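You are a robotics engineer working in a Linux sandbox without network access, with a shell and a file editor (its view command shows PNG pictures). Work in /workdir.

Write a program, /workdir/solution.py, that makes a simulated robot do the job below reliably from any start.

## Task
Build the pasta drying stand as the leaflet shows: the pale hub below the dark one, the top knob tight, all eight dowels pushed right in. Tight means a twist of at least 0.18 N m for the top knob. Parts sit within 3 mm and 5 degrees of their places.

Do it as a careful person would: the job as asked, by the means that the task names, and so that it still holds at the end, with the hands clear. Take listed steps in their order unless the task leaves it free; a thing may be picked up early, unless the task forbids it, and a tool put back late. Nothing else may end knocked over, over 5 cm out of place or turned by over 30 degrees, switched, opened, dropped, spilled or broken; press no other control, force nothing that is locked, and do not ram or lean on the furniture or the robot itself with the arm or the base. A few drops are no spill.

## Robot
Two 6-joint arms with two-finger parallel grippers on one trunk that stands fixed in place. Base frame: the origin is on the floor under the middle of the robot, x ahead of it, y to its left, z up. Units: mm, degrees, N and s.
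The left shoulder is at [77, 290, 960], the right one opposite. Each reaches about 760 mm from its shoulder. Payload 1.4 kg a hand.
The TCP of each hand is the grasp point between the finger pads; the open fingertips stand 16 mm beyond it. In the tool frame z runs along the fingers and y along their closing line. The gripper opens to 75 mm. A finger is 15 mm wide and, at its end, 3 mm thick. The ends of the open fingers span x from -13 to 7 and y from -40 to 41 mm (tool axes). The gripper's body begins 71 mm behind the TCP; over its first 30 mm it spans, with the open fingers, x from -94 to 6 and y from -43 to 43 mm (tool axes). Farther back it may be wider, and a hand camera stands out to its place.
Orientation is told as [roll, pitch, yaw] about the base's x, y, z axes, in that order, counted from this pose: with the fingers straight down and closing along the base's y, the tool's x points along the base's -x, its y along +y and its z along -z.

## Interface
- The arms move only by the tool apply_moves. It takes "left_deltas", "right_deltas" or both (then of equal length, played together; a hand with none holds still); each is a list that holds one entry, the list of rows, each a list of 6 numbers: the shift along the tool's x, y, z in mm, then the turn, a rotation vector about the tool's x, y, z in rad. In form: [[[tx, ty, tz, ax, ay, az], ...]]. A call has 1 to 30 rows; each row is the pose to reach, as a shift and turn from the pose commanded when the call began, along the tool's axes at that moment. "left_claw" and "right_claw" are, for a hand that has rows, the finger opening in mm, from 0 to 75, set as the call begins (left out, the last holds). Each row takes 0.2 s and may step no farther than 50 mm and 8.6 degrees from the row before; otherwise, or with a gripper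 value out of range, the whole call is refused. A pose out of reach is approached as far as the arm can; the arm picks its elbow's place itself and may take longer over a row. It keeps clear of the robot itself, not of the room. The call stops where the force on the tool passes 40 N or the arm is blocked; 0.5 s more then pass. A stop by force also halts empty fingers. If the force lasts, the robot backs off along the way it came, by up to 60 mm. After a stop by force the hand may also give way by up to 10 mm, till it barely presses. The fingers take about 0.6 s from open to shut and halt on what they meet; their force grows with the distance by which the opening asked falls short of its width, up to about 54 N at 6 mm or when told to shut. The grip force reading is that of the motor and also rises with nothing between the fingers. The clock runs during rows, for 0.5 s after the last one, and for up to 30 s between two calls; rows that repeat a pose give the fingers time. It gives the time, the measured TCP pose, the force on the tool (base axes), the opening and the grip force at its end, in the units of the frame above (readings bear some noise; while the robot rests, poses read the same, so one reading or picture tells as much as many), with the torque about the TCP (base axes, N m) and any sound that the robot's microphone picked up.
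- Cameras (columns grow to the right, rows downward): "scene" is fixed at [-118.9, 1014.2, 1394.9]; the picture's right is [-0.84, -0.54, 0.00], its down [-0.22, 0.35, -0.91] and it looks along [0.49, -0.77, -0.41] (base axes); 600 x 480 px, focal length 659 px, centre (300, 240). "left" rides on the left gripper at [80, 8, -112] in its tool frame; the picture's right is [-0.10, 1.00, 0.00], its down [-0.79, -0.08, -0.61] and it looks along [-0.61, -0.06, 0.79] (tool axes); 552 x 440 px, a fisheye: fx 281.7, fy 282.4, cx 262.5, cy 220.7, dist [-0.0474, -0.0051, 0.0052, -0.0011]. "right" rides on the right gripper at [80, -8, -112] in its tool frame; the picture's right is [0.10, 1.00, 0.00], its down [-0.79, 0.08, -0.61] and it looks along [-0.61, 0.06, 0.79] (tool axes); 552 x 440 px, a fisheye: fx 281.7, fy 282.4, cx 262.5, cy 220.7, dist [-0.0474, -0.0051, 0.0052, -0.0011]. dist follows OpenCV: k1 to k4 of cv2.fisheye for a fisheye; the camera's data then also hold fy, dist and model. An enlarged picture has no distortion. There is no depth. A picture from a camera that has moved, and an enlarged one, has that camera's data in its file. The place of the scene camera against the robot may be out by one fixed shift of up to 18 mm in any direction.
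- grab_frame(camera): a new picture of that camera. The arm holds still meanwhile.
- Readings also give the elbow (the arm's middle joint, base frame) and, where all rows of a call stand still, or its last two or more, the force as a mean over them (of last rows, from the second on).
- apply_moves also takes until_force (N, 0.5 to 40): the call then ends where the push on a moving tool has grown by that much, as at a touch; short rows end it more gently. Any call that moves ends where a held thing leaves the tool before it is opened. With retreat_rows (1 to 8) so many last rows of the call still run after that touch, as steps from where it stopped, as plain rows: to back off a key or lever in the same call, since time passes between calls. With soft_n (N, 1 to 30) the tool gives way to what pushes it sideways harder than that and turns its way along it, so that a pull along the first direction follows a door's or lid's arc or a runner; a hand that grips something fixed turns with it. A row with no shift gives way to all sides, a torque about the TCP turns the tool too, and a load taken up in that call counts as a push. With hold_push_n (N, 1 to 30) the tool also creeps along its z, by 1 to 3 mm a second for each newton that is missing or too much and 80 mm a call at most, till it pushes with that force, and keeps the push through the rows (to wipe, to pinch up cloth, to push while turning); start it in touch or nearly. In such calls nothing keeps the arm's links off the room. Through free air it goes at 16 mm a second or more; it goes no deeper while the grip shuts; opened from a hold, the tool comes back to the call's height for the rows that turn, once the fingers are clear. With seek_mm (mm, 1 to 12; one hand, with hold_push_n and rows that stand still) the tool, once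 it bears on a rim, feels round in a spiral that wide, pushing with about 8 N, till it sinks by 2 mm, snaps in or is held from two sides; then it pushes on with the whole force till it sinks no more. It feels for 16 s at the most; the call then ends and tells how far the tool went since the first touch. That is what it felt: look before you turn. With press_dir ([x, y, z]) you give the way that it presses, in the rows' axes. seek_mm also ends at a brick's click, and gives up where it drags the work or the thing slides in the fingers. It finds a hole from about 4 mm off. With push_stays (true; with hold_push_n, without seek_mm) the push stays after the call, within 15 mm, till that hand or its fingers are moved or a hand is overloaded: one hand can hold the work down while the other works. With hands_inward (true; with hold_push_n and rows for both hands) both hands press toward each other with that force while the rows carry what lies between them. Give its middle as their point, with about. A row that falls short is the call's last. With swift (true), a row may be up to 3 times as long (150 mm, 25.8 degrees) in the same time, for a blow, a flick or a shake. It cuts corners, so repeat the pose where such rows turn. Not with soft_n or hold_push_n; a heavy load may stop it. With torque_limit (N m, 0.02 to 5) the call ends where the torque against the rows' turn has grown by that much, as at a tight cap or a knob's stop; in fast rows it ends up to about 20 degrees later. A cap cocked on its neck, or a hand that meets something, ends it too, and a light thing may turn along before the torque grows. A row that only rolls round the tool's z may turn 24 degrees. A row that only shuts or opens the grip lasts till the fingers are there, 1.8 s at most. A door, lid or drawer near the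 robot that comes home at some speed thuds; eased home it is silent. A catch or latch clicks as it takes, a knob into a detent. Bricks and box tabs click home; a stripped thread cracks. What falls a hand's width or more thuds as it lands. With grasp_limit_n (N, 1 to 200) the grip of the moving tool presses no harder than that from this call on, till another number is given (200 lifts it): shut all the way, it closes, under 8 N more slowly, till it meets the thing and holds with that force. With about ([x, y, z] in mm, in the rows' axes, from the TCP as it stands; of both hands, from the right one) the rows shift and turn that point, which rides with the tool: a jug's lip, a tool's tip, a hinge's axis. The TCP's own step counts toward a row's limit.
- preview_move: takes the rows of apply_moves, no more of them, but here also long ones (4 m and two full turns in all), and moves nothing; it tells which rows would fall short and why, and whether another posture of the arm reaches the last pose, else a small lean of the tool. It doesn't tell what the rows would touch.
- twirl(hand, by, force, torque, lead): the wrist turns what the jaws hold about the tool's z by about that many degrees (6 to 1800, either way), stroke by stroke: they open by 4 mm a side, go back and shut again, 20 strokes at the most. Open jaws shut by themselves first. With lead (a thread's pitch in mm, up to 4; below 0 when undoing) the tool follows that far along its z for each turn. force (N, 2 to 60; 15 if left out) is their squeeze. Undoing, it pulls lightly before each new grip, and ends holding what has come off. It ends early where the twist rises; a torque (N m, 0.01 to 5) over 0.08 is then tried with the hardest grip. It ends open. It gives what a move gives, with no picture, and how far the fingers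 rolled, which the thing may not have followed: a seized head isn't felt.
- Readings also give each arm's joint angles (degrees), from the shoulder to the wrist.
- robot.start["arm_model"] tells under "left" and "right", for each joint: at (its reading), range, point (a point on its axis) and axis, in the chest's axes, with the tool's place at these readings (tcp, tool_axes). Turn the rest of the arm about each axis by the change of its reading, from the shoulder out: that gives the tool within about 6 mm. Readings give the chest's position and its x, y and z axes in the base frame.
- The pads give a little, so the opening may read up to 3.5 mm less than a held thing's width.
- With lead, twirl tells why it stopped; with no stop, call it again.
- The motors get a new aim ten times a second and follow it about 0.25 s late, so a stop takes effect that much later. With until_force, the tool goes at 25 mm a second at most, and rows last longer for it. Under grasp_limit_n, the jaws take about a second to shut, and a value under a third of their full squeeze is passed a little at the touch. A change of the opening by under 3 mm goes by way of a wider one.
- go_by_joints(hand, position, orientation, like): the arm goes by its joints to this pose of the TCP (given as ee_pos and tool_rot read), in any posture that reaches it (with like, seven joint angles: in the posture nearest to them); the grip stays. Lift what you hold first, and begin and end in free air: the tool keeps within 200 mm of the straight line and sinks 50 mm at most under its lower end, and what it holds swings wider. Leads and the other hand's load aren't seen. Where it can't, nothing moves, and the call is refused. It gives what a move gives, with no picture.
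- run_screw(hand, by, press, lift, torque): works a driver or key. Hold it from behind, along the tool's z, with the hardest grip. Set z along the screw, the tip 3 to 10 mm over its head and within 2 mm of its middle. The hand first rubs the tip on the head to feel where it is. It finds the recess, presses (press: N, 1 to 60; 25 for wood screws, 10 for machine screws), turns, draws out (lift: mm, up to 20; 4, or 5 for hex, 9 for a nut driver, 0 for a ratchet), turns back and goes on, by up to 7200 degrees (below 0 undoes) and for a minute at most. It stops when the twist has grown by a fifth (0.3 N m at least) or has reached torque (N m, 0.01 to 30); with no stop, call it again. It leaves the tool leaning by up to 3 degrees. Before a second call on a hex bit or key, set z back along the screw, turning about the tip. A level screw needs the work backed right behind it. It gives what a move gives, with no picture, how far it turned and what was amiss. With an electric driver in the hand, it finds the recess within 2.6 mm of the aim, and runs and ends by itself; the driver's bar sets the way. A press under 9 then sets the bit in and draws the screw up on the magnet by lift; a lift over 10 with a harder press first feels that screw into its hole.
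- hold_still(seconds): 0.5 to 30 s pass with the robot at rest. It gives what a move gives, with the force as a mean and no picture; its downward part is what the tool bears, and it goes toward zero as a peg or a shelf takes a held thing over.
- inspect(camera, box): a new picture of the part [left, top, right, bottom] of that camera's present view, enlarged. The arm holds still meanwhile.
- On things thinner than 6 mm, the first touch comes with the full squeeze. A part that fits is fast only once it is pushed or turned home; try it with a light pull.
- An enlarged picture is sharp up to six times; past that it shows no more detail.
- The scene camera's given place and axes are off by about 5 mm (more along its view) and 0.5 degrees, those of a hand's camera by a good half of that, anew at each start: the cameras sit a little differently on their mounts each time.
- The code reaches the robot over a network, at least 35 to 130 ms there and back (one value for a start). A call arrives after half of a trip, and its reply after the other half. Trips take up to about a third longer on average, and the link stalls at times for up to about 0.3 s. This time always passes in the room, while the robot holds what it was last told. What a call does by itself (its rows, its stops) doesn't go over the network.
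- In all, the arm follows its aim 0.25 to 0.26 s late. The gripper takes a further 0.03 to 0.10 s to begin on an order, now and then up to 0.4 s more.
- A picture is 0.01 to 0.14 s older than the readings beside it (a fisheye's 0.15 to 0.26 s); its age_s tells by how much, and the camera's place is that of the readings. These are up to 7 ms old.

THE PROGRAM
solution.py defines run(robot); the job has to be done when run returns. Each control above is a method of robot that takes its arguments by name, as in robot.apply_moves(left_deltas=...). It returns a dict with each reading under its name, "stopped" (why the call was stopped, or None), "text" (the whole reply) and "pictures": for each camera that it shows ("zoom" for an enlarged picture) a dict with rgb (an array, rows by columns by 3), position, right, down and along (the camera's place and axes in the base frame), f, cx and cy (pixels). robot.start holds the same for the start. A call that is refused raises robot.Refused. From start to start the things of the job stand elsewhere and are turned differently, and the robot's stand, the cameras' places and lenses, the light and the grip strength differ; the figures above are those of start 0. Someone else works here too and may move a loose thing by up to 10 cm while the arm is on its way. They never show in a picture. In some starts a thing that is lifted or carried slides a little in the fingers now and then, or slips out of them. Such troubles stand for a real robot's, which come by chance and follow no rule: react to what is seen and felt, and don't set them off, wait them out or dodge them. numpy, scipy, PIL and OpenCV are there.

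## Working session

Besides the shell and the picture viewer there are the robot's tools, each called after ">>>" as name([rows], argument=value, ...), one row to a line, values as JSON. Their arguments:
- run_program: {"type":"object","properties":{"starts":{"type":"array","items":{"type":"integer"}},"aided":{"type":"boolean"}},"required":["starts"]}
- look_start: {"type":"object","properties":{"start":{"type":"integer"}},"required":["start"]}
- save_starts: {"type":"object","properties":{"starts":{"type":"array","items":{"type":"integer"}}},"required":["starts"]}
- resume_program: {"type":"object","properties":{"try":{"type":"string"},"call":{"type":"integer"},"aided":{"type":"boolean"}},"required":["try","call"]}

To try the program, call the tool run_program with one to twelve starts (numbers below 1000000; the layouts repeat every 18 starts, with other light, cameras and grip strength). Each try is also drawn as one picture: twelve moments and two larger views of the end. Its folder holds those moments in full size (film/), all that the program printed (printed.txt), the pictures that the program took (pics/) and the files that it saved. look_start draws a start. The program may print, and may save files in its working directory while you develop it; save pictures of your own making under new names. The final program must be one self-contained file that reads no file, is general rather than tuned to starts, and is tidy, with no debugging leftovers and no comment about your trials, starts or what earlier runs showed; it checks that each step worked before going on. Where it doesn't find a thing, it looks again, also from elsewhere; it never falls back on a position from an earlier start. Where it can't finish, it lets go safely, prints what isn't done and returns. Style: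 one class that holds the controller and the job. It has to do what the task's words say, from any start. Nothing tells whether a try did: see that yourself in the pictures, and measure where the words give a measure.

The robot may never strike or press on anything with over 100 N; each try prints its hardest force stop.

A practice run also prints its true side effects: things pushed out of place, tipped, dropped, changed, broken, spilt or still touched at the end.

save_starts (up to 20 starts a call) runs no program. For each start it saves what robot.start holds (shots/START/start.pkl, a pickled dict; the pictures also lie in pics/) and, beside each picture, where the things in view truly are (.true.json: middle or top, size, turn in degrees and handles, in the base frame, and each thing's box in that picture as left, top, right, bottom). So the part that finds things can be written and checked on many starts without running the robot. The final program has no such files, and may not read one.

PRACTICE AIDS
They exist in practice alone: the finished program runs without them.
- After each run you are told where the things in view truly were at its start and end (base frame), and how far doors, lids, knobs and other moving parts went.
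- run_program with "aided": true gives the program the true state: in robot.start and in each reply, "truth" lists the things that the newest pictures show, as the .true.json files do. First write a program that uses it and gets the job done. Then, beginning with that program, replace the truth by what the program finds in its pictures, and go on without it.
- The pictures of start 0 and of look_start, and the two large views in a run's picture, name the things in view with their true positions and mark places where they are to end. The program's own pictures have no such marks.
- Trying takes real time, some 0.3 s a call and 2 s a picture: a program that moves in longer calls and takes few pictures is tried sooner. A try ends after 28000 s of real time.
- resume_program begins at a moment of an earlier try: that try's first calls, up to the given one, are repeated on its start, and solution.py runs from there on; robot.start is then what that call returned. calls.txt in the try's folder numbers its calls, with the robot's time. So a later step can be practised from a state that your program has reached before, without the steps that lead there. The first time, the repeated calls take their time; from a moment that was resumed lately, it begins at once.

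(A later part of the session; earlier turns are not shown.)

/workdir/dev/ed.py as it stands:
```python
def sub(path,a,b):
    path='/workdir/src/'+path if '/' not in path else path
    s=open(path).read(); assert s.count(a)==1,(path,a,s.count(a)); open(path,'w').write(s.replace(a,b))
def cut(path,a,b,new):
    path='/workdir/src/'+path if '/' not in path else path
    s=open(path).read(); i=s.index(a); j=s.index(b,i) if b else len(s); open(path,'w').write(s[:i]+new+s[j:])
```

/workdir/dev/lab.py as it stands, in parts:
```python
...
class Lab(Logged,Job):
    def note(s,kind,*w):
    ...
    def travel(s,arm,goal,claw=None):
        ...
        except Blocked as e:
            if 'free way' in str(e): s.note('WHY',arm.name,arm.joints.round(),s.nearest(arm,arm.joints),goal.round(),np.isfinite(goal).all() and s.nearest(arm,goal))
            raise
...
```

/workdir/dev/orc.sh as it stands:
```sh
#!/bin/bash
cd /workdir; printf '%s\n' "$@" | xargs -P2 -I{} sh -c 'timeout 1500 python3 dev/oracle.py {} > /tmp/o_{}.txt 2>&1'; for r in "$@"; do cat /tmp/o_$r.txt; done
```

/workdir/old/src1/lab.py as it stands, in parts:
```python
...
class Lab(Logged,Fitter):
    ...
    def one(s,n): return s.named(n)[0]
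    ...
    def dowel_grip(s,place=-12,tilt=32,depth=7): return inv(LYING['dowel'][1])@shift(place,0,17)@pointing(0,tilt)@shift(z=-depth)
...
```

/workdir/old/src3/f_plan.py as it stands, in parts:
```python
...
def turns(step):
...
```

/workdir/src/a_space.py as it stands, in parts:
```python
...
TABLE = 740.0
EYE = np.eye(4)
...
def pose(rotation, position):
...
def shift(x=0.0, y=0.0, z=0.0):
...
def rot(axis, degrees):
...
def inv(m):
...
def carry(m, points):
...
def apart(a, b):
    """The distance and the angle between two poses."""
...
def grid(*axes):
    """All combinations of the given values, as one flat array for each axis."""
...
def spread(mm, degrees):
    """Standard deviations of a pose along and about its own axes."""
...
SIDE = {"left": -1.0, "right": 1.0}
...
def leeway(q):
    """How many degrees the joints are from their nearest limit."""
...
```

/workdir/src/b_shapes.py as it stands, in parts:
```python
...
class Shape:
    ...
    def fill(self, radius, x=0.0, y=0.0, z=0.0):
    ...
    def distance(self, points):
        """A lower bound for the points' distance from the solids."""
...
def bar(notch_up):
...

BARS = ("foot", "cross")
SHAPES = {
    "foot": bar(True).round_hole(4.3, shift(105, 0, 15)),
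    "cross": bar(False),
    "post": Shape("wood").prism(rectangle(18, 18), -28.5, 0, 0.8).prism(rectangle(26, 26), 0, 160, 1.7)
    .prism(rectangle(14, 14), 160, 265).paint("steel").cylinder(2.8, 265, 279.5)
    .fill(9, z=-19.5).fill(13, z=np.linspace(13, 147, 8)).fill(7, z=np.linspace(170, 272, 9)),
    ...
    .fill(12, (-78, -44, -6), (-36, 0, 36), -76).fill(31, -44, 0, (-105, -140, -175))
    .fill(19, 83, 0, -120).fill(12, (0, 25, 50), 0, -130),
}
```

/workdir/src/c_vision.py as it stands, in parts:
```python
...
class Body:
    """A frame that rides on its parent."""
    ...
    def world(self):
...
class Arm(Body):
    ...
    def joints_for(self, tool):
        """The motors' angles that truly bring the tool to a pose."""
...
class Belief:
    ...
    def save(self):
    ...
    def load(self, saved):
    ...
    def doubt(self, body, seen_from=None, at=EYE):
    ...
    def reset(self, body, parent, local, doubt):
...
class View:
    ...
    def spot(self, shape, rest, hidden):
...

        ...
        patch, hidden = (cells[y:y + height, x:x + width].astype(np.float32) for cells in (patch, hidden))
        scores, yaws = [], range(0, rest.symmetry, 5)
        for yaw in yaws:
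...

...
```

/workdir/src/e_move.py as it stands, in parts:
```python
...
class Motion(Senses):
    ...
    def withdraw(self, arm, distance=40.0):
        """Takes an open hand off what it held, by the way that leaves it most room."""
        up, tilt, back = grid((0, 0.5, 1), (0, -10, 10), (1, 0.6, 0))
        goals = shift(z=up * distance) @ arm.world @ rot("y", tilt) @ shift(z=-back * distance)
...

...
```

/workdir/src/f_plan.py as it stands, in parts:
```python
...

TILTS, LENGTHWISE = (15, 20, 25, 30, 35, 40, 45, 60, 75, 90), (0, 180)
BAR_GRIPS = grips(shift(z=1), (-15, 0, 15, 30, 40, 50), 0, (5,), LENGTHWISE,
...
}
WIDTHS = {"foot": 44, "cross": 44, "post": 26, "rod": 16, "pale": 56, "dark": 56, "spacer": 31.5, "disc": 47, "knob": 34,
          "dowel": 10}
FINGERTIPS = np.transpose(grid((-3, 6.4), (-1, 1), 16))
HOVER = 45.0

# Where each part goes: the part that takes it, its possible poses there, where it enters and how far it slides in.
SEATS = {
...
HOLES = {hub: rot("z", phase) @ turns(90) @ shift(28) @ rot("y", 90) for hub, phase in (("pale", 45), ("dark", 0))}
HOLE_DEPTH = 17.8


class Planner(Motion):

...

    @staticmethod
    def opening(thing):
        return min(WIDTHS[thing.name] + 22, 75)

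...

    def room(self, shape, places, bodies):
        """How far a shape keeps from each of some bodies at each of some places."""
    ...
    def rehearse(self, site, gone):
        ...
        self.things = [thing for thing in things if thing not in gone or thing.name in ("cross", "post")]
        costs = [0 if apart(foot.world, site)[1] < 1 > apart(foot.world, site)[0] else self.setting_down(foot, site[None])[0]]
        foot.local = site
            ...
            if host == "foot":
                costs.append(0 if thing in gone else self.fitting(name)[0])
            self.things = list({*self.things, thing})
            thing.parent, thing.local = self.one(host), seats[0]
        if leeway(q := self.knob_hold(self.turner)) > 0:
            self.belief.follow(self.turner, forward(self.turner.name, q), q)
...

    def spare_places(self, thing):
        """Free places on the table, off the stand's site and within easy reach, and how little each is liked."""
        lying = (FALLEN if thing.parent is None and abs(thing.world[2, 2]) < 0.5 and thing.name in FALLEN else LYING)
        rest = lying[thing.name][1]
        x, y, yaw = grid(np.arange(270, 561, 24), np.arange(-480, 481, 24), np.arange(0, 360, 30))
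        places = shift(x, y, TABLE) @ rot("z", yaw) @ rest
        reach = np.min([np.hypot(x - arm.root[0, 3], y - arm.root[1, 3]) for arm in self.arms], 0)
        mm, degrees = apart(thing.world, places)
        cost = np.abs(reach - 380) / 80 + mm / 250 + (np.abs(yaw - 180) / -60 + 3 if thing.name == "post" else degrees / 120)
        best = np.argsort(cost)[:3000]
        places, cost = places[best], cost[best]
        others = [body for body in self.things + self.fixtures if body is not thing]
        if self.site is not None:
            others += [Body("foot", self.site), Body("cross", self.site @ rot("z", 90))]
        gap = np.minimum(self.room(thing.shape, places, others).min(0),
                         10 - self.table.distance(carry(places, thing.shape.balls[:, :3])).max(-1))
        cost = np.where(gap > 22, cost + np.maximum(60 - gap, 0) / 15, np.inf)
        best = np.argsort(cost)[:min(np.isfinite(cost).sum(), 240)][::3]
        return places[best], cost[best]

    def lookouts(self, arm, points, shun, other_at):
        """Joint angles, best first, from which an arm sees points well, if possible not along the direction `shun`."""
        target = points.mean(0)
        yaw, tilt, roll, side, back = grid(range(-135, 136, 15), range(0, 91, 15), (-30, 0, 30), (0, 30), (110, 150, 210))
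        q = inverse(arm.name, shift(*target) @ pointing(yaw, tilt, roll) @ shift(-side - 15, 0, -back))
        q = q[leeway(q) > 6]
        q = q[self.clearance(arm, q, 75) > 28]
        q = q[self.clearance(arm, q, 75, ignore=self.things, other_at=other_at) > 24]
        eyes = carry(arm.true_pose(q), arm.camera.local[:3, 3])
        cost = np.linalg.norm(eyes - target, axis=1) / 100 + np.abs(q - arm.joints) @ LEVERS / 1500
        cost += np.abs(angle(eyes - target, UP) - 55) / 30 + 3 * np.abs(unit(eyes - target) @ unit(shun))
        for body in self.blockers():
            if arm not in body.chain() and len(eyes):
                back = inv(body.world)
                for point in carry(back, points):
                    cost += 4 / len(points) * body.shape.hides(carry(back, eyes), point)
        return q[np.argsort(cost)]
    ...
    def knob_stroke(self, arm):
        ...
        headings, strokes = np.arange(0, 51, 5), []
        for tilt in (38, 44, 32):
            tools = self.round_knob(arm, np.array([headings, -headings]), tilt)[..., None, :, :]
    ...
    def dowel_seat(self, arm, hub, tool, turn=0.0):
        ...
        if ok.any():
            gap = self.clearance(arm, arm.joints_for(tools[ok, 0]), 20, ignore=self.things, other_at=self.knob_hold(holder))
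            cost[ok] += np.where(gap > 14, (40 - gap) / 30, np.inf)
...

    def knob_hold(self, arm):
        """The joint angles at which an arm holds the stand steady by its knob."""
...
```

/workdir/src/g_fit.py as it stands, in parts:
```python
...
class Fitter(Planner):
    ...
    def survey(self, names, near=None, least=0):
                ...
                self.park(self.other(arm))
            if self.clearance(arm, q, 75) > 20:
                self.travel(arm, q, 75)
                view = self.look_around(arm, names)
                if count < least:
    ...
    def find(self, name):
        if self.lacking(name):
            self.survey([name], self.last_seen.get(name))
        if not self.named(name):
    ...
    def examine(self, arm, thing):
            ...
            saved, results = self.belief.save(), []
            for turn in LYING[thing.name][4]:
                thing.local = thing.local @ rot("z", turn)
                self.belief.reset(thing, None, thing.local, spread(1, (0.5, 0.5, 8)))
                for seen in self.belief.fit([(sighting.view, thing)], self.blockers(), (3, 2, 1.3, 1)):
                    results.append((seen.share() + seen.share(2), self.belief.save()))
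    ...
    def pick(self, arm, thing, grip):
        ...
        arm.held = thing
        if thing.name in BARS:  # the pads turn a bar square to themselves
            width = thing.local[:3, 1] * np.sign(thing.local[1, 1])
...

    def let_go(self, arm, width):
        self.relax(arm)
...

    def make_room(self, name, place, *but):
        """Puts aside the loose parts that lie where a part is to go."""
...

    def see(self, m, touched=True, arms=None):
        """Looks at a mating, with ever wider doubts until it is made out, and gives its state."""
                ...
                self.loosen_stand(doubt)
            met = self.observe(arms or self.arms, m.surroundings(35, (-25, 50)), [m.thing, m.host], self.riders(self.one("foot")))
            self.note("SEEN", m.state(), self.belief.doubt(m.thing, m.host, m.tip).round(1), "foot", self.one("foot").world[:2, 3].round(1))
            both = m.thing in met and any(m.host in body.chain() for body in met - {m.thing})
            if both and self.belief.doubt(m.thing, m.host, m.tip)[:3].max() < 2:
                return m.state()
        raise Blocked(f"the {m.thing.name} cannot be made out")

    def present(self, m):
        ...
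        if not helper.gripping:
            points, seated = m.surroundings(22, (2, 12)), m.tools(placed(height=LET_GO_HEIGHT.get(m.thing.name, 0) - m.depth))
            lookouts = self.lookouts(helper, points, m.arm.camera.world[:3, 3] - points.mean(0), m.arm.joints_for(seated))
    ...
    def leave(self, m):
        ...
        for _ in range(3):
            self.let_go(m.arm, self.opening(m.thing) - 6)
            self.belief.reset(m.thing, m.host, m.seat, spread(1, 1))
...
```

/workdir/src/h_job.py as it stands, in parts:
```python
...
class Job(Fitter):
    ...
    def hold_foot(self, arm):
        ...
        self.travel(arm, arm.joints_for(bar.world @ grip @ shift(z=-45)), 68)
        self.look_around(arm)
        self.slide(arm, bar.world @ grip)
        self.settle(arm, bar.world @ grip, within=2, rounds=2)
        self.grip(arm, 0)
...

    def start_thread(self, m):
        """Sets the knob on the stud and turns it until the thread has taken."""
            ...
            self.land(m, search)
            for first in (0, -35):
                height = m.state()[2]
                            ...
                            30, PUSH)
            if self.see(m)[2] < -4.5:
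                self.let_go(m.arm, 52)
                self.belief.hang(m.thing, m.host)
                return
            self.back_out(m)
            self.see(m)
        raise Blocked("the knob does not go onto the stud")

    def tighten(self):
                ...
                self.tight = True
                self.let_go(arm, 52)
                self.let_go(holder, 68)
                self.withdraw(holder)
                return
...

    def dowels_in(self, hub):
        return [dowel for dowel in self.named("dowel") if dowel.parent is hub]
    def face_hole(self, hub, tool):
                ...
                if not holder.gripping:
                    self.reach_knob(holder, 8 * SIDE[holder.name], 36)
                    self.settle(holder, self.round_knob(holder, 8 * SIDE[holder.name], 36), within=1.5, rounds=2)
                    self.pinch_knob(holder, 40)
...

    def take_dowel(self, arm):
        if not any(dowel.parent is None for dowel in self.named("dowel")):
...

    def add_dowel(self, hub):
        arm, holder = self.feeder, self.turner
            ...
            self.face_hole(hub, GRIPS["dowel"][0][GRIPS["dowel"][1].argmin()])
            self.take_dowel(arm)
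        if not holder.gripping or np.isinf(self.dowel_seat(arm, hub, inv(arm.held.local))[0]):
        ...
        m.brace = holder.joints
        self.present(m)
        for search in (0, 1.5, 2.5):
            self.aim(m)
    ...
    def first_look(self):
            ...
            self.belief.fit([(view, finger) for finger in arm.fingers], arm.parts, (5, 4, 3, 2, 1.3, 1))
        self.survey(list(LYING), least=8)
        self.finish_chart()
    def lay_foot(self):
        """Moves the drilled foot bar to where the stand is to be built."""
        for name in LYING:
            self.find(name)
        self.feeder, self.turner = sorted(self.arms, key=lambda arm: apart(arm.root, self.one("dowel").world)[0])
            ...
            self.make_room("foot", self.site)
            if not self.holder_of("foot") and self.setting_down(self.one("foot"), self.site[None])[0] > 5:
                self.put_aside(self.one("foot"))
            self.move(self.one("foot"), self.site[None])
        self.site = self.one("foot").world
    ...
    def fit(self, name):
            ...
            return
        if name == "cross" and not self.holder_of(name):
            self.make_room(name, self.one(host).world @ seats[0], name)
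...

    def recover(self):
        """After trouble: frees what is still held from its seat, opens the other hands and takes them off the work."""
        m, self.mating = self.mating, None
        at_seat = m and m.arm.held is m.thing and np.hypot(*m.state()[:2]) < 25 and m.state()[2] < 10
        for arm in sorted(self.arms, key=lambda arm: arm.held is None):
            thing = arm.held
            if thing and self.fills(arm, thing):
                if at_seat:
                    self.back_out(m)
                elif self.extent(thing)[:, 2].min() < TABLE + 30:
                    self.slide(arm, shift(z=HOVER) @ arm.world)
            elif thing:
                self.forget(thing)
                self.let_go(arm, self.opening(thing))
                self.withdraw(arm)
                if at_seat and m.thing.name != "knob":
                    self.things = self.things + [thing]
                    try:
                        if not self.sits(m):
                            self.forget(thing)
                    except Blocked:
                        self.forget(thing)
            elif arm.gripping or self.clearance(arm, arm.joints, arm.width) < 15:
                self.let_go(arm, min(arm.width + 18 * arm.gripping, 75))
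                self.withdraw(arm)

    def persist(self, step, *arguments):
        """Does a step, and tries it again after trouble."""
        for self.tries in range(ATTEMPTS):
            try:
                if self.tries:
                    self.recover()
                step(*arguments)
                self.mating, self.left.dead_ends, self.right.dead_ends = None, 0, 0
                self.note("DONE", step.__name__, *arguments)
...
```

```bash
cd /workdir; PYTHONPATH=dev python3 - <<'E'
from ed import *
sub('c_vision.py','range(0, rest.symmetry, 5)','np.arange(0, rest.symmetry, 5) - rest.symmetry // 2')
cut('f_plan.py','TILTS, LENGTHWISE','WIDTHS = ','''LENGTHWISE, ROLLS = (0, 180), range(-20, 21, 10)
TILTS = (*range(15, 46, 5), *range(60, 136, 15), 0, *range(-135, -44, 15))
BAR_GRIPS = grips(shift(z=1), (-15, 0, 15, 30, 40, 50), 0, (5,), LENGTHWISE,
                  [side * place for side in (1, -1) for place in (36, 48, 62, 80, 100, 118)], 36, ROLLS, 0.4)
FOOT_HOLDS = grips(shift(z=1), range(-10, 51, 10), 0, (5,), LENGTHWISE, [*range(40, 125, 12), *range(-40, -125, -12)])[0]
GRIPS = {
    "foot": BAR_GRIPS,
    "cross": BAR_GRIPS,
    "post": grips(shift(z=80) @ inv(ON_SIDE) @ shift(z=1), (*range(-30, 1, 5), 15, 30, 45), -15, (5,), LENGTHWISE,
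                  range(-25, 66, 10), 15, ROLLS, 0.3),
    "rod": grips(shift(z=50), TILTS, 15, (4, 11)),
    "pale": grips(shift(z=1), TILTS, 35, headings=range(0, 360, 45)),
    "dark": grips(shift(z=1), TILTS, 30, headings=range(0, 360, 45)),
    "spacer": grips(EYE, TILTS, 30, (4,)),
    "disc": grips(shift(z=2.5), TILTS, 30, (13,)),
    "knob": grips(shift(z=23), TILTS, 40, (6, 11)),
    "dowel": grips(inv(ON_SIDE), (0, 16, 24, 32, 40), 32, (7, 10, 14), LENGTHWISE, (-12, 0, -36, 36), 12, range(-40, 41, 5)),
}
''')
sub('f_plan.py','HOVER = 45.0\n','HOVER = 45.0\nChoice = namedtuple("Choice", "cost arm grip index", defaults=[np.inf, None, None, None])\n')
cut('f_plan.py','    @staticmethod\n    def opening','    def room(','''    def opening(self, thing):
        """How wide the fingers stand to take a thing; narrower after trouble, for the sake of tight places."""
        return min(WIDTHS[thing.name] + 22 - 4 * np.clip(self.tries - 1, 0, 3), 75)

    def rate(self, arm, tools, width, ignore, least=1.0, sway=0.0):
        """A cost for each row of tool poses; infinite if one of them is out of reach or touches something.

        `sway` is how far the hand may stray toward the robot."""
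        q = arm.joints_for(tools)
        room, cost = leeway(q).min(-1), np.full(tools.shape[:-3], np.inf)
        ok = (room > 2.5) & (carry(tools, FINGERTIPS * [1, width / 2 + 2, 1])[..., 2].min((-1, -2)) > TABLE - 0.5)
        if ok.any():
            gap = self.clearance(arm, q[ok], width, ignore=ignore, floor=TABLE - 8).min(-1)
            camera = SHAPES["trunk"].distance(carry(tools[ok], CAMERA_BALL[:3])).min(-1) - CAMERA_BALL[3]
            gap = np.minimum(gap, camera - sway)
            cost[ok] = np.where(gap > least, 6 / room[ok] + 4 / np.maximum(gap, 0.5), np.inf)
        return cost

    def picks(self, arm, thing):
        """The best grips by which an arm can lift a thing, with their costs."""
        if arm.held is thing:
            return inv(thing.local)[None], np.zeros(1)
        tools, cost = GRIPS[thing.name]
        lifted = shift(z=np.array([0, 20, HOVER])) @ (thing.world @ tools)[:, None]
        cost = cost + self.rate(arm, lifted, self.opening(thing), (thing, self.other(arm)))
        best = np.argsort(cost)[:min(np.isfinite(cost).sum(), 100)]
        return tools[best], cost[best]

    def transfers(self, thing, ways, liking=0.0):
        """The choices, best first, for taking a thing through one of some rows of poses. The last stands for none."""
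        choices = []
        for arm in [arm for arm in self.arms if arm.held is thing] or self.arms:
            tools, cost = self.picks(arm, thing)
            if len(tools) and len(ways):
                cost = cost[:, None] + 3 * arm.dead_ends + max(SIDE[arm.name] * thing.world[1, 3] - 100, 0) / 80 + liking
                cost = cost + self.rate(arm, ways @ tools[:, None, None], WIDTHS[thing.name] + 14, (thing, self.other(arm)), sway=12)
                choices += [Choice(cost[i, j], arm, tools[i], j) for j, i in enumerate(cost.argmin(0)) if cost[i, j] < np.inf]
        return sorted(choices, key=lambda choice: choice.cost) + [Choice()]

    def fitting(self, thing):
        """The best choice for taking a part into its seat."""
        host, seats, _, depth = SEATS[thing.name]
        ways = shift(z=np.array([LET_GO_HEIGHT.get(thing.name, 0), depth, depth + 35]))
        if thing.name == "knob":
            ways = ways @ rot("z", [-FIRST_TURN, 0, 0])
        return self.transfers(thing, self.one(host).world @ seats[:, None] @ ways)[0]

    def settings_down(self, thing, places, liking=0.0):
        """The choices, best first, for taking a thing to one of some places on the table."""
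        return self.transfers(thing, shift(z=np.array([0, HOVER])) @ places[:, None], liking)

''')
sub('f_plan.py','HOLE_DEPTH = 17.8\n','HOLE_DEPTH = 17.8\nFIRST_TURN = 45.0  # by which the knob is turned as it is set on its stud\n')
sub('b_shapes.py','BARS = (','CAMERA_BALL = np.array([83, 0, -120, 22])\nBARS = (')
sub('b_shapes.py','.fill(19, 83, 0, -120)','.fill(19, *CAMERA_BALL[:3])')
sub('f_plan.py','else self.setting_down(foot, site[None])[0]]','else self.settings_down(foot, site[None])[0].cost]')
sub('f_plan.py','self.fitting(name)[0])','self.fitting(thing).cost)')
cut('f_plan.py','    def spare_places(','    def lookouts(','''    def spare_places(self, thing):
        """Free places of all kinds on the table, off the stand's site and within easy reach, and how little each is liked."""
        others = [body for body in self.things + self.fixtures if body is not thing]
        others += [Body("foot", self.site), Body("cross", self.site @ rot("z", 90))]
        x, y = grid(np.arange(270, 561, 20), np.arange(-480, 481, 20))
        reach = np.min([np.hypot(x - arm.root[0, 3], y - arm.root[1, 3]) for arm in self.arms], 0)
        rests = [LYING[thing.name]] if thing.name in LYING else []
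        if thing.name != "cross" and thing.name in FALLEN and (not rests or thing.world[2, 2] < 0.7):
            rests = rests + FALLEN[thing.name][:1]
        found = []
        for rest, yaw in itertools.product(rests, turns(30)):
            places = shift(x, y, TABLE) @ yaw @ rest.pose
            if abs(rest.pose[2, 2]) < 0.5:  # on its side, it is to lie rolled as it does now
                places = places @ rot("z", 90 * round(np.arctan2(thing.world[2, 1], -thing.world[2, 0]) / np.pi * 2))
            mm, degrees = apart(thing.world, places)
            gap = np.minimum(self.room(thing.shape, places, others).min(0),
                             10 - self.table.distance(carry(places, thing.shape.balls[:, :3])).max(-1))
            cost = np.abs(reach - 380) / 80 + mm / 250 + degrees / 200 + np.where(gap > 22, np.maximum(60 - gap, 0) / 15, np.inf)
            for band in np.array_split(np.argsort(y, kind="stable"), 4):
                best = band[cost[band].argmin()]
                found += [(places[best], cost[best])] if cost[best] < np.inf else []
        if not found:
            raise Blocked(f"there is no room for the {thing.name}")
        return map(np.array, zip(*found))

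    def handy_places(self, thing, use):
        """Spare places for a thing, liked the better the less `use` says that it costs to take it on from there."""
        (places, liking), saved = self.spare_places(thing), self.belief.save()
        useful = np.full(len(places), np.inf)
        for choice in self.settings_down(thing, places, liking)[:-1][:24]:
            thing.parent, thing.local, self.left.held, self.right.held = None, places[choice.index], None, None
            useful[choice.index] = min(use(thing), 12)
            self.belief.load(saved)
        return places, liking + useful

''')
# ---------------- fitting
sub('g_fit.py','''            if self.clearance(arm, q, 75) > 20:
                self.travel(arm, q, 75)
''','''            if self.clearance(arm, q, 75) > 20 and self.try_travel(arm, q, 75):
''')
sub('g_fit.py','''            self.survey([name], self.last_seen.get(name))''','''            self.survey([name, "block"] if name == "rod" else [name], self.last_seen.get(name))''')
sub('g_fit.py','''            for turn in LYING[thing.name][4]:
                thing.local = thing.local @ rot("z", turn)
                self.belief.reset(thing, None, thing.local, spread(1, (0.5, 0.5, 8)))
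''','''            for turn in LYING[thing.name].variants:
                self.belief.reset(thing, None, thing.local @ turn, spread(1, (0.5, 0.5, 8)))
''')
sub('g_fit.py','''if thing.name in BARS:  # the pads turn a bar square to themselves''','''if thing.name in (*BARS, "post"):  # the pads turn it square to themselves''')
cut('g_fit.py','    def let_go(','    def make_room(','''    def let_go(self, arm):
        width = min(arm.width + 18, 75) if arm.gripping else arm.width
        self.relax(arm)
        arm.held = None
        self.play(arm, [self.aims(arm, arm.joints)] * 2, max(width, 26))

    def move(self, thing, places, liking=0.0):
        """Carries a thing to the best of some places on the table."""
        _, arm, grip, index = self.settings_down(thing, places, liking)[0]
        if arm is None:
            raise Blocked(f"the {thing.name} cannot be moved")
        if arm.held is not thing:
            self.pick(arm, thing, grip)
            better = self.settings_down(thing, places, liking)[0]
            index = better.index if better.arm else index
        place = places[index]
        self.travel(arm, arm.joints_for(shift(z=HOVER) @ place @ inv(thing.local)))
        self.check_hold(arm)
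        self.look_around(arm)
        if self.room(thing.shape, place, [other for other in self.things if other is not thing]).min() < 4:
            raise Blocked(f"the place for the {thing.name} is taken")
        tools = shift(z=np.array([6, 3, 0, -2, -2, -2, -2])) @ place @ inv(thing.local)
        self.slide(arm, tools[0])
        self.settle(arm, tools[0], within=2.5, rounds=1)
        self.press(arm, tools, np.linspace(REST, PUSH, len(tools)), carry(thing.local, thing.shape.balls[:, :3].mean(0)), 0.9)
        self.let_go(arm)
        self.belief.reset(thing, None, place, np.zeros(6))
        self.loosen_on_table(thing, 4, 3, abs(place[2, 2]) < 0.5 and thing.name != "post")
        self.withdraw(arm)
        self.examine(arm, thing)

    def put_aside(self, thing, use=None):
        self.note("put aside", thing.name)
        self.move(thing, *(self.handy_places(thing, use) if use else self.spare_places(thing)))

''')
sub('g_fit.py','''            if both and self.belief.doubt(m.thing, m.host, m.tip)[:3].max() < 2:
                return m.state()
''','''            if both and self.belief.doubt(m.thing, m.host, m.tip)[:3].max() < 2:
                return m.state()
        self.look_around(self.other(m.arm))
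''')
sub('g_fit.py','def see(self, m, touched=True, arms=None):','def see(self, m, touched=True):')
sub('g_fit.py','self.observe(arms or self.arms,','self.observe(self.arms,')
cut('g_fit.py','''            points, seated = m.surroundings''','''        self.see(m)

    def push(''','''            points, end = m.surroundings(22, (2, 12)), LET_GO_HEIGHT.get(m.thing.name, 0) - m.depth
            sweep = [placed(height=end, turn=turn) for turn in np.linspace(0, -FIRST_TURN, 1 + 3 * (m.thing.name == "knob"))]
            lookouts = self.lookouts(helper, points, m.arm.camera.world[:3, 3] - points.mean(0), m.arm.joints_for(m.tools(np.array(sweep))))
            if not any(self.try_travel(helper, q, 75) for q in lookouts[self.tries:][:30:6]):
                raise Blocked(f"the seat of the {m.thing.name} cannot be seen")
''')
sub('g_fit.py','self.let_go(m.arm, self.opening(m.thing) - 6)','self.let_go(m.arm)')
# ---------------- job
cut('h_job.py','''        self.look_around(arm)
        self.slide(arm, bar.world @ grip)''','''        self.settle(arm, bar.world @ grip, within=2''','''        planned = bar.world
        self.loosen_stand(2)
        self.look_around(arm)
        if np.greater(apart(planned, bar.world), (20, 10)).any():
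            raise Blocked("the stand has moved")
        self.slide(arm, bar.world @ grip)
''')
cut('h_job.py','''            for first in (0, -35):''','''            self.back_out(m)
            self.see(m)
        raise Blocked("the knob does not go onto''','''            turning = [placed(height=m.state()[2], turn=turn) for turn in np.linspace(0, -FIRST_TURN, 10)]
            self.follow(m.arm, m.tools(np.array(turning)), 30, PUSH)
            if self.leave_knob(m):
                return
''')
sub('h_job.py','''    def start_thread(self, m):''','''    def leave_knob(self, m):
        """Lets go of the knob if it is on its stud, and tells whether it is."""
        if self.see(m)[2] > -4.5:
            return False
        self.let_go(m.arm)
        self.belief.hang(m.thing, m.host)
        return True

    def start_thread(self, m):''')
sub('h_job.py','''                self.let_go(arm, 52)
                self.let_go(holder, 68)
''','''                self.let_go(arm)
                self.let_go(holder)
''')
cut('h_job.py','    def take_dowel(','    def add_dowel(','''    def dowel_grip(self, dowel):
        """The cost and the grip by which a dowel is best taken."""
        tools, cost = self.picks(self.feeder, dowel)
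        return (cost[0], tools[0]) if len(tools) else (np.inf, None)

    def take_dowel(self):
        """Takes the handiest dowel; first of all one that has fallen near the stand, while it can still be reached."""
        if self.lacking("dowel") and (self.tries or not self.loose_dowels()):
            self.survey(["dowel"], self.last_seen.get("dowel"))
        choices = [(cost + apart(self.feeder.root, dowel.world)[0] / 40 - 20 * (dowel.world[2, 3] < TABLE + 12), dowel, grip)
                   for dowel in self.loose_dowels() for cost, grip in [self.dowel_grip(dowel)]]
        if not choices:
            raise Blocked("a dowel is not to be found")
        _, dowel, grip = min(choices, key=lambda choice: choice[0])
        if grip is None:
            self.let_go(self.turner)
            self.put_aside(dowel, lambda dowel: self.dowel_grip(dowel)[0])
            raise Blocked("a dowel lay out of reach")
        self.pick(self.feeder, dowel, grip)

''')
sub('h_job.py','self.take_dowel(arm)','self.take_dowel()')
sub('h_job.py','''    def dowels_in(self, hub):''','''    def loose_dowels(self):
        return self.dowels_in(None)

    def dowels_in(self, hub):''')
sub('h_job.py','self.survey(list(LYING), least=8)','self.survey(NAMES, least=8)')
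sub('h_job.py','''        for name in LYING:
            self.find(name)''','''        for name in NAMES:
            self.find(name)''')
sub('h_job.py','''            if not self.holder_of("foot") and self.setting_down(self.one("foot"), self.site[None])[0] > 5:
                self.put_aside(self.one("foot"))
''','''            if self.settings_down(self.one("foot"), self.site[None])[0].cost > (50 if self.holder_of("foot") else 5):
                self.put_aside(self.one("foot"), lambda foot: self.settings_down(foot, self.site[None])[0].cost)
''')
cut('h_job.py','''        if name == "cross" and not self.holder_of(name):''','''        self.present(m)
        if name == "knob":''','''        thing, self.site = self.one(name), self.one("foot").world
        if name == "cross" and not self.holder_of(name):
            self.make_room(name, self.site @ seats[0], name)
        for limit in (4.5 if thing.parent is None and name == "cross" else 8, 50, 50):
            self.note("plan", name, self.fitting(thing)[1] and self.fitting(thing)[1].name, self.fitting(thing)[0])
            if self.fitting(thing).cost < limit:
                break
            self.put_aside(thing, lambda thing: self.fitting(thing).cost)
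        _, arm, grip, index = self.fitting(thing)
        if arm is None:
            raise Blocked(f"the {name} cannot be taken to its seat")
        if arm.held is not thing:
            self.pick(arm, thing, grip)
            better = self.fitting(thing)
            index = better.index if better.arm else index
        m = self.mating = Mating(arm, thing, self.one(host), seats[index], mouth, depth)
''')
cut('h_job.py','    def recover(self):','    def persist(','''    def recover(self):
        """After trouble: frees what is still held from its seat, opens the other hands and takes them off the work."""
        m, self.mating = self.mating, None
        at_seat = m and m.arm.held is m.thing and np.hypot(*m.state()[:2]) < 25 and m.state()[2] < 10
        for arm in sorted(self.arms, key=lambda arm: arm.held is None):
            thing = arm.held
            if thing and self.fills(arm, thing):
                if at_seat and not (thing.name == "knob" and self.leave_knob(m)):
                    self.back_out(m)
                elif self.extent(thing)[:, 2].min() < TABLE + 30:
                    self.slide(arm, shift(z=HOVER) @ arm.world)
            elif thing:
                self.forget(thing)
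                self.let_go(arm)
                self.withdraw(arm)
                if at_seat:
                    self.look_for_fallen(m)
            elif arm.gripping or self.clearance(arm, arm.joints, arm.width) < 15:
                self.let_go(arm)
                self.withdraw(arm)

    def look_for_fallen(self, m):
        """A part that slipped out at its seat may have fallen into it."""
        self.things = self.things + [m.thing]
        self.belief.reset(m.thing, m.host, m.seat @ shift(z=5.5 * (m.thing.name == "knob")), spread(1, 1))
        try:
            state = self.see(m)
            if np.hypot(*state[:2]) < 2.6 and state[2] < (-4.5 if m.thing.name == "knob" else 2.6 - m.depth):
                return
        except Blocked:
            pass
        self.forget(m.thing)

''')
sub('/workdir/dev/lab.py',"            if 'free way' in str(e)","            if 'free way' in str(e)")
E
grep -n "let_go\|setting_down\|\.transfer(" src/*.py | grep -v "def " | cut -c1-140; N=8 dev/orc.sh 034_start2 034_start4 034_start6 034_start8
```

```text
src/g_fit.py:166:        self.let_go(arm)
src/g_fit.py:335:            self.let_go(m.arm)
src/h_job.py:85:        self.let_go(m.arm)
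src/h_job.py:122:                self.let_go(arm)
src/h_job.py:123:                self.let_go(holder)
src/h_job.py:175:            self.let_go(self.turner)
src/h_job.py:276:                self.let_go(arm)
src/h_job.py:281:                self.let_go(arm)
== 034_start2 GIVE UP no free way calls 738 t 887 cpu 45
cross left 1.9|post None inf|put aside post|post right 1.8|rod right 0.9|pale right 1.6|spacer left 1.8|dark right 1.6|disc right 3.8|knob right 1.3|
734 TROUBLE out of reach < add_dowel face_hole reach_knob follow reach
738 WHY right [37 24 56 61 93 2.] (22.8, 'knob') [nan nan nan nan nan nan] False
738 TROUBLE no free way < add_dowel face_hole reach_knob travel travel
738 WHY right [37 24 56 61 93 2.] (22.8, 'knob') [nan nan nan nan nan nan] False
738 TROUBLE no free way < add_dowel face_hole reach_knob travel travel
738 WHY right [37 24 56 61 93 2.] (22.8, 'knob') [nan nan nan nan nan nan] False
738 TROUBLE no free way < add_dowel face_hole reach_knob travel travel
== 034_start4 GIVE UP no free way calls 281 t 172 cpu 58
put aside post|cross left 2.9|post right 1.2|rod right 0.6|rod right 3.6|rod left 4.4|rod left 4.4|
272 WHY right [ 62 15 155 -64 122 9.] (9.3, 'post') [11 31 79 55 91 -4.] (13.7, 'rod')
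272 TROUBLE no free way < fit pick travel travel
275 WHY right [ 62 15 155 -64 122 9.] (9.3, 'post') [11 31 79 55 91 -4.] (13.7, 'rod')
275 TROUBLE no free way < fit pick travel travel
278 WHY right [ 62 15 155 -64 122 9.] (9.3, 'post') [-20 -10 110 70 87 -19.] (40.0, 'block')
278 TROUBLE no free way < fit pick park travel travel
281 WHY right [ 62 15 155 -64 122 9.] (9.3, 'post') [-20 -10 110 70 87 -19.] (40.0, 'block')
281 TROUBLE no free way < fit pick park travel travel
== 034_start6 ok calls 1046 t 1190 cpu 44
cross left 2.6|post right 1.3|rod right 0.6|pale right 1.3|spacer right 1.7|dark right 1.2|disc right 2.5|knob right 0.9|
== 034_start8 ok calls 1049 t 1219 cpu 65
cross right 4.1|post right 1.5|rod right 0.6|pale right 1.3|spacer left 2.1|dark right 1.2|disc right 2.6|knob right 0.9|
```

```bash
cd /workdir; PYTHONPATH=dev python3 - <<'E'
from ed import *
sub('f_plan.py','''            ways = ways @ rot("z", [-FIRST_TURN, 0, 0])
''','''            ways = ways @ rot("z", [-FIRST_TURN, 0, 0])
        if thing.name == "post":  # the hand has to back off it
            ways = np.vstack([ways, [shift(-45, 0, 15)]])
''')
sub('e_move.py','grid((0, 0.5, 1), (0, -10, 10), (1, 0.6, 0))','grid((0, 0.5, 1), (0, -10, 10), (1, 0.6, 0.25, 0))')
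sub('h_job.py','''            elif arm.gripping or self.clearance(arm, arm.joints, arm.width) < 15:
                self.let_go(arm)
                self.withdraw(arm)
''','''            elif arm.gripping or self.clearance(arm, arm.joints, arm.width) < 15:
                self.let_go(arm)
                self.withdraw(arm, 40 + 60 * min(arm.dead_ends, 3))
''')
sub('f_plan.py','for tilt in (38, 44, 32):','for tilt in self.knob_tilt(arm) + np.array([2, 8, -4]):')
cut('f_plan.py','    def knob_hold(',None,'''    def knob_tilt(self, arm):
        """The farther off the stand, the more the hand leans to reach its top."""
        return np.interp(np.hypot(*(self.one("foot").world - arm.root)[:2, 3]), (450, 560), (36, 58))

    def knob_hold(self, arm):
        """The tool pose in which an arm holds the stand steady by its knob."""
        return self.round_knob(arm, HOLD_HEADING * SIDE[arm.name], self.knob_tilt(arm))
''')
sub('f_plan.py','other_at=self.knob_hold(holder))','other_at=holder.joints_for(self.knob_hold(holder)))')
sub('f_plan.py','leeway(q := self.knob_hold(self.turner))','leeway(q := self.turner.joints_for(self.knob_hold(self.turner)))')
sub('f_plan.py','HOLE_DEPTH = 17.8\n','HOLE_DEPTH = 17.8\nHOLD_HEADING = 8.0\n')
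s=open('/workdir/src/h_job.py').read()
s=s.replace('self.reach_knob(holder, 8 * SIDE[holder.name], 36)','self.reach_knob(holder, HOLD_HEADING * SIDE[holder.name], self.knob_tilt(holder))').replace('self.round_knob(holder, 8 * SIDE[holder.name], 36)','self.knob_hold(holder)')
open('/workdir/src/h_job.py','w').write(s)
E
N=8 dev/orc.sh 034_start2 034_start4 033_start15 033_start9 032_start5 032_start14
```

```text
== 034_start2 ok calls 1110 t 1264 cpu 63
cross left 1.9|post None inf|put aside post|post right 1.9|rod right 0.9|pale right 1.6|spacer left 1.8|dark right 1.6|disc right 3.8|knob right 1.3|
== 034_start4 GIVE UP a dowel is not to be found calls 1092 t 1191 cpu 59
put aside post|cross left 2.9|post right 1.9|rod right 0.6|pale right 1.7|spacer left 1.5|dark right 1.1|disc right 2.4|knob right 0.9|
1064 TROUBLE a dowel is not to be found < add_dowel take_dowel
1074 TROUBLE a dowel is not to be found < add_dowel take_dowel
1083 TROUBLE a dowel is not to be found < add_dowel take_dowel
1092 TROUBLE a dowel is not to be found < add_dowel take_dowel
== 033_start15 ok calls 1071 t 1175 cpu 41
cross right 2.0|post right 1.7|OUT OF SIGHT right|rod right 0.8|pale right 1.7|spacer right 1.7|dark right 1.0|disc right 2.4|knob right 0.9|
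== 033_start9 ok calls 1058 t 1217 cpu 81
put aside disc|cross left 1.7|post right 2.5|rod right 1.1|pale left 4.0|spacer left 1.7|dark right 1.0|disc right 2.4|knob right 1.5|
== 032_start5 GIVE UP a dowel is not to be found calls 1084 t 1182 cpu 42
put aside post|cross left 1.9|post right 1.2|rod right 1.3|pale right 1.6|spacer right 1.9|dark right 1.2|disc right 2.6|knob right 1.2|
1056 TROUBLE a dowel is not to be found < add_dowel take_dowel
1066 TROUBLE a dowel is not to be found < add_dowel take_dowel
1075 TROUBLE a dowel is not to be found < add_dowel take_dowel
1084 TROUBLE a dowel is not to be found < add_dowel take_dowel
== 032_start14 GIVE UP a dowel is not to be found calls 1087 t 1169 cpu 58
cross left 1.8|post right 2.9|OUT OF SIGHT right|rod right 1.5|pale right 1.5|spacer right 1.8|dark right 1.2|disc right 2.7|knob right 0.9|
1059 TROUBLE a dowel is not to be found < add_dowel take_dowel
1069 TROUBLE a dowel is not to be found < add_dowel take_dowel
1078 TROUBLE a dowel is not to be found < add_dowel take_dowel
1087 TROUBLE a dowel is not to be found < add_dowel take_dowel
```

```bash
cd /workdir && ls && ls src dev && wc -l src/*.py && cat solution.py
```

```text
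dev
old
pics
runs
shots
solution.py
src
start0
v
dev:
G.pkl
__pycache__
a3.py
blind.py
case.py
cases
cmpm.py
ed.py
err12.pkl
err8.pkl
exp1.py
exp2.py
exp3.py
exp4.py
geo.py
geofit.py
grab.py
harness.py
kin.py
kin0.py
lab.py
lay.py
lg.sh
marks.py
mont.py
oracle.py
orc.sh
plan.py
smoke.py
t1.py
t10.py
t11.py
t12.py
t13.py
t14.py
t15.py
t16.py
t17.py
t18.py
t19.py
t2.py
t20.py
t21.py
t22.py
t23.py
t24.py
t25.py
t26.py
t27.py
t28.py
t29.py
t3.py
t4.py
t5.py
t6.py
t7.py
tr.py
util.py
vis.py

src:
__pycache__
a_space.py
b_shapes.py
c_vision.py
d_sense.py
e_move.py
f_plan.py
g_fit.py
h_job.py
   177 src/a_space.py
   216 src/b_shapes.py
   449 src/c_vision.py
   300 src/d_sense.py
   231 src/e_move.py
   277 src/f_plan.py
   347 src/g_fit.py
   328 src/h_job.py
  2325 total
import sys; sys.path.insert(0,'/workdir/dev')
from lab import *
def run(robot):
    s=fresh(robot)
    try:
        s.build(); s.clear_hands(); print('ALL DONE',s.robot.n)
    except GiveUp as e: print('GIVE UP',e)
    except Exception: s.checkpoint('crash'); print(traceback.format_exc()[-600:])
```

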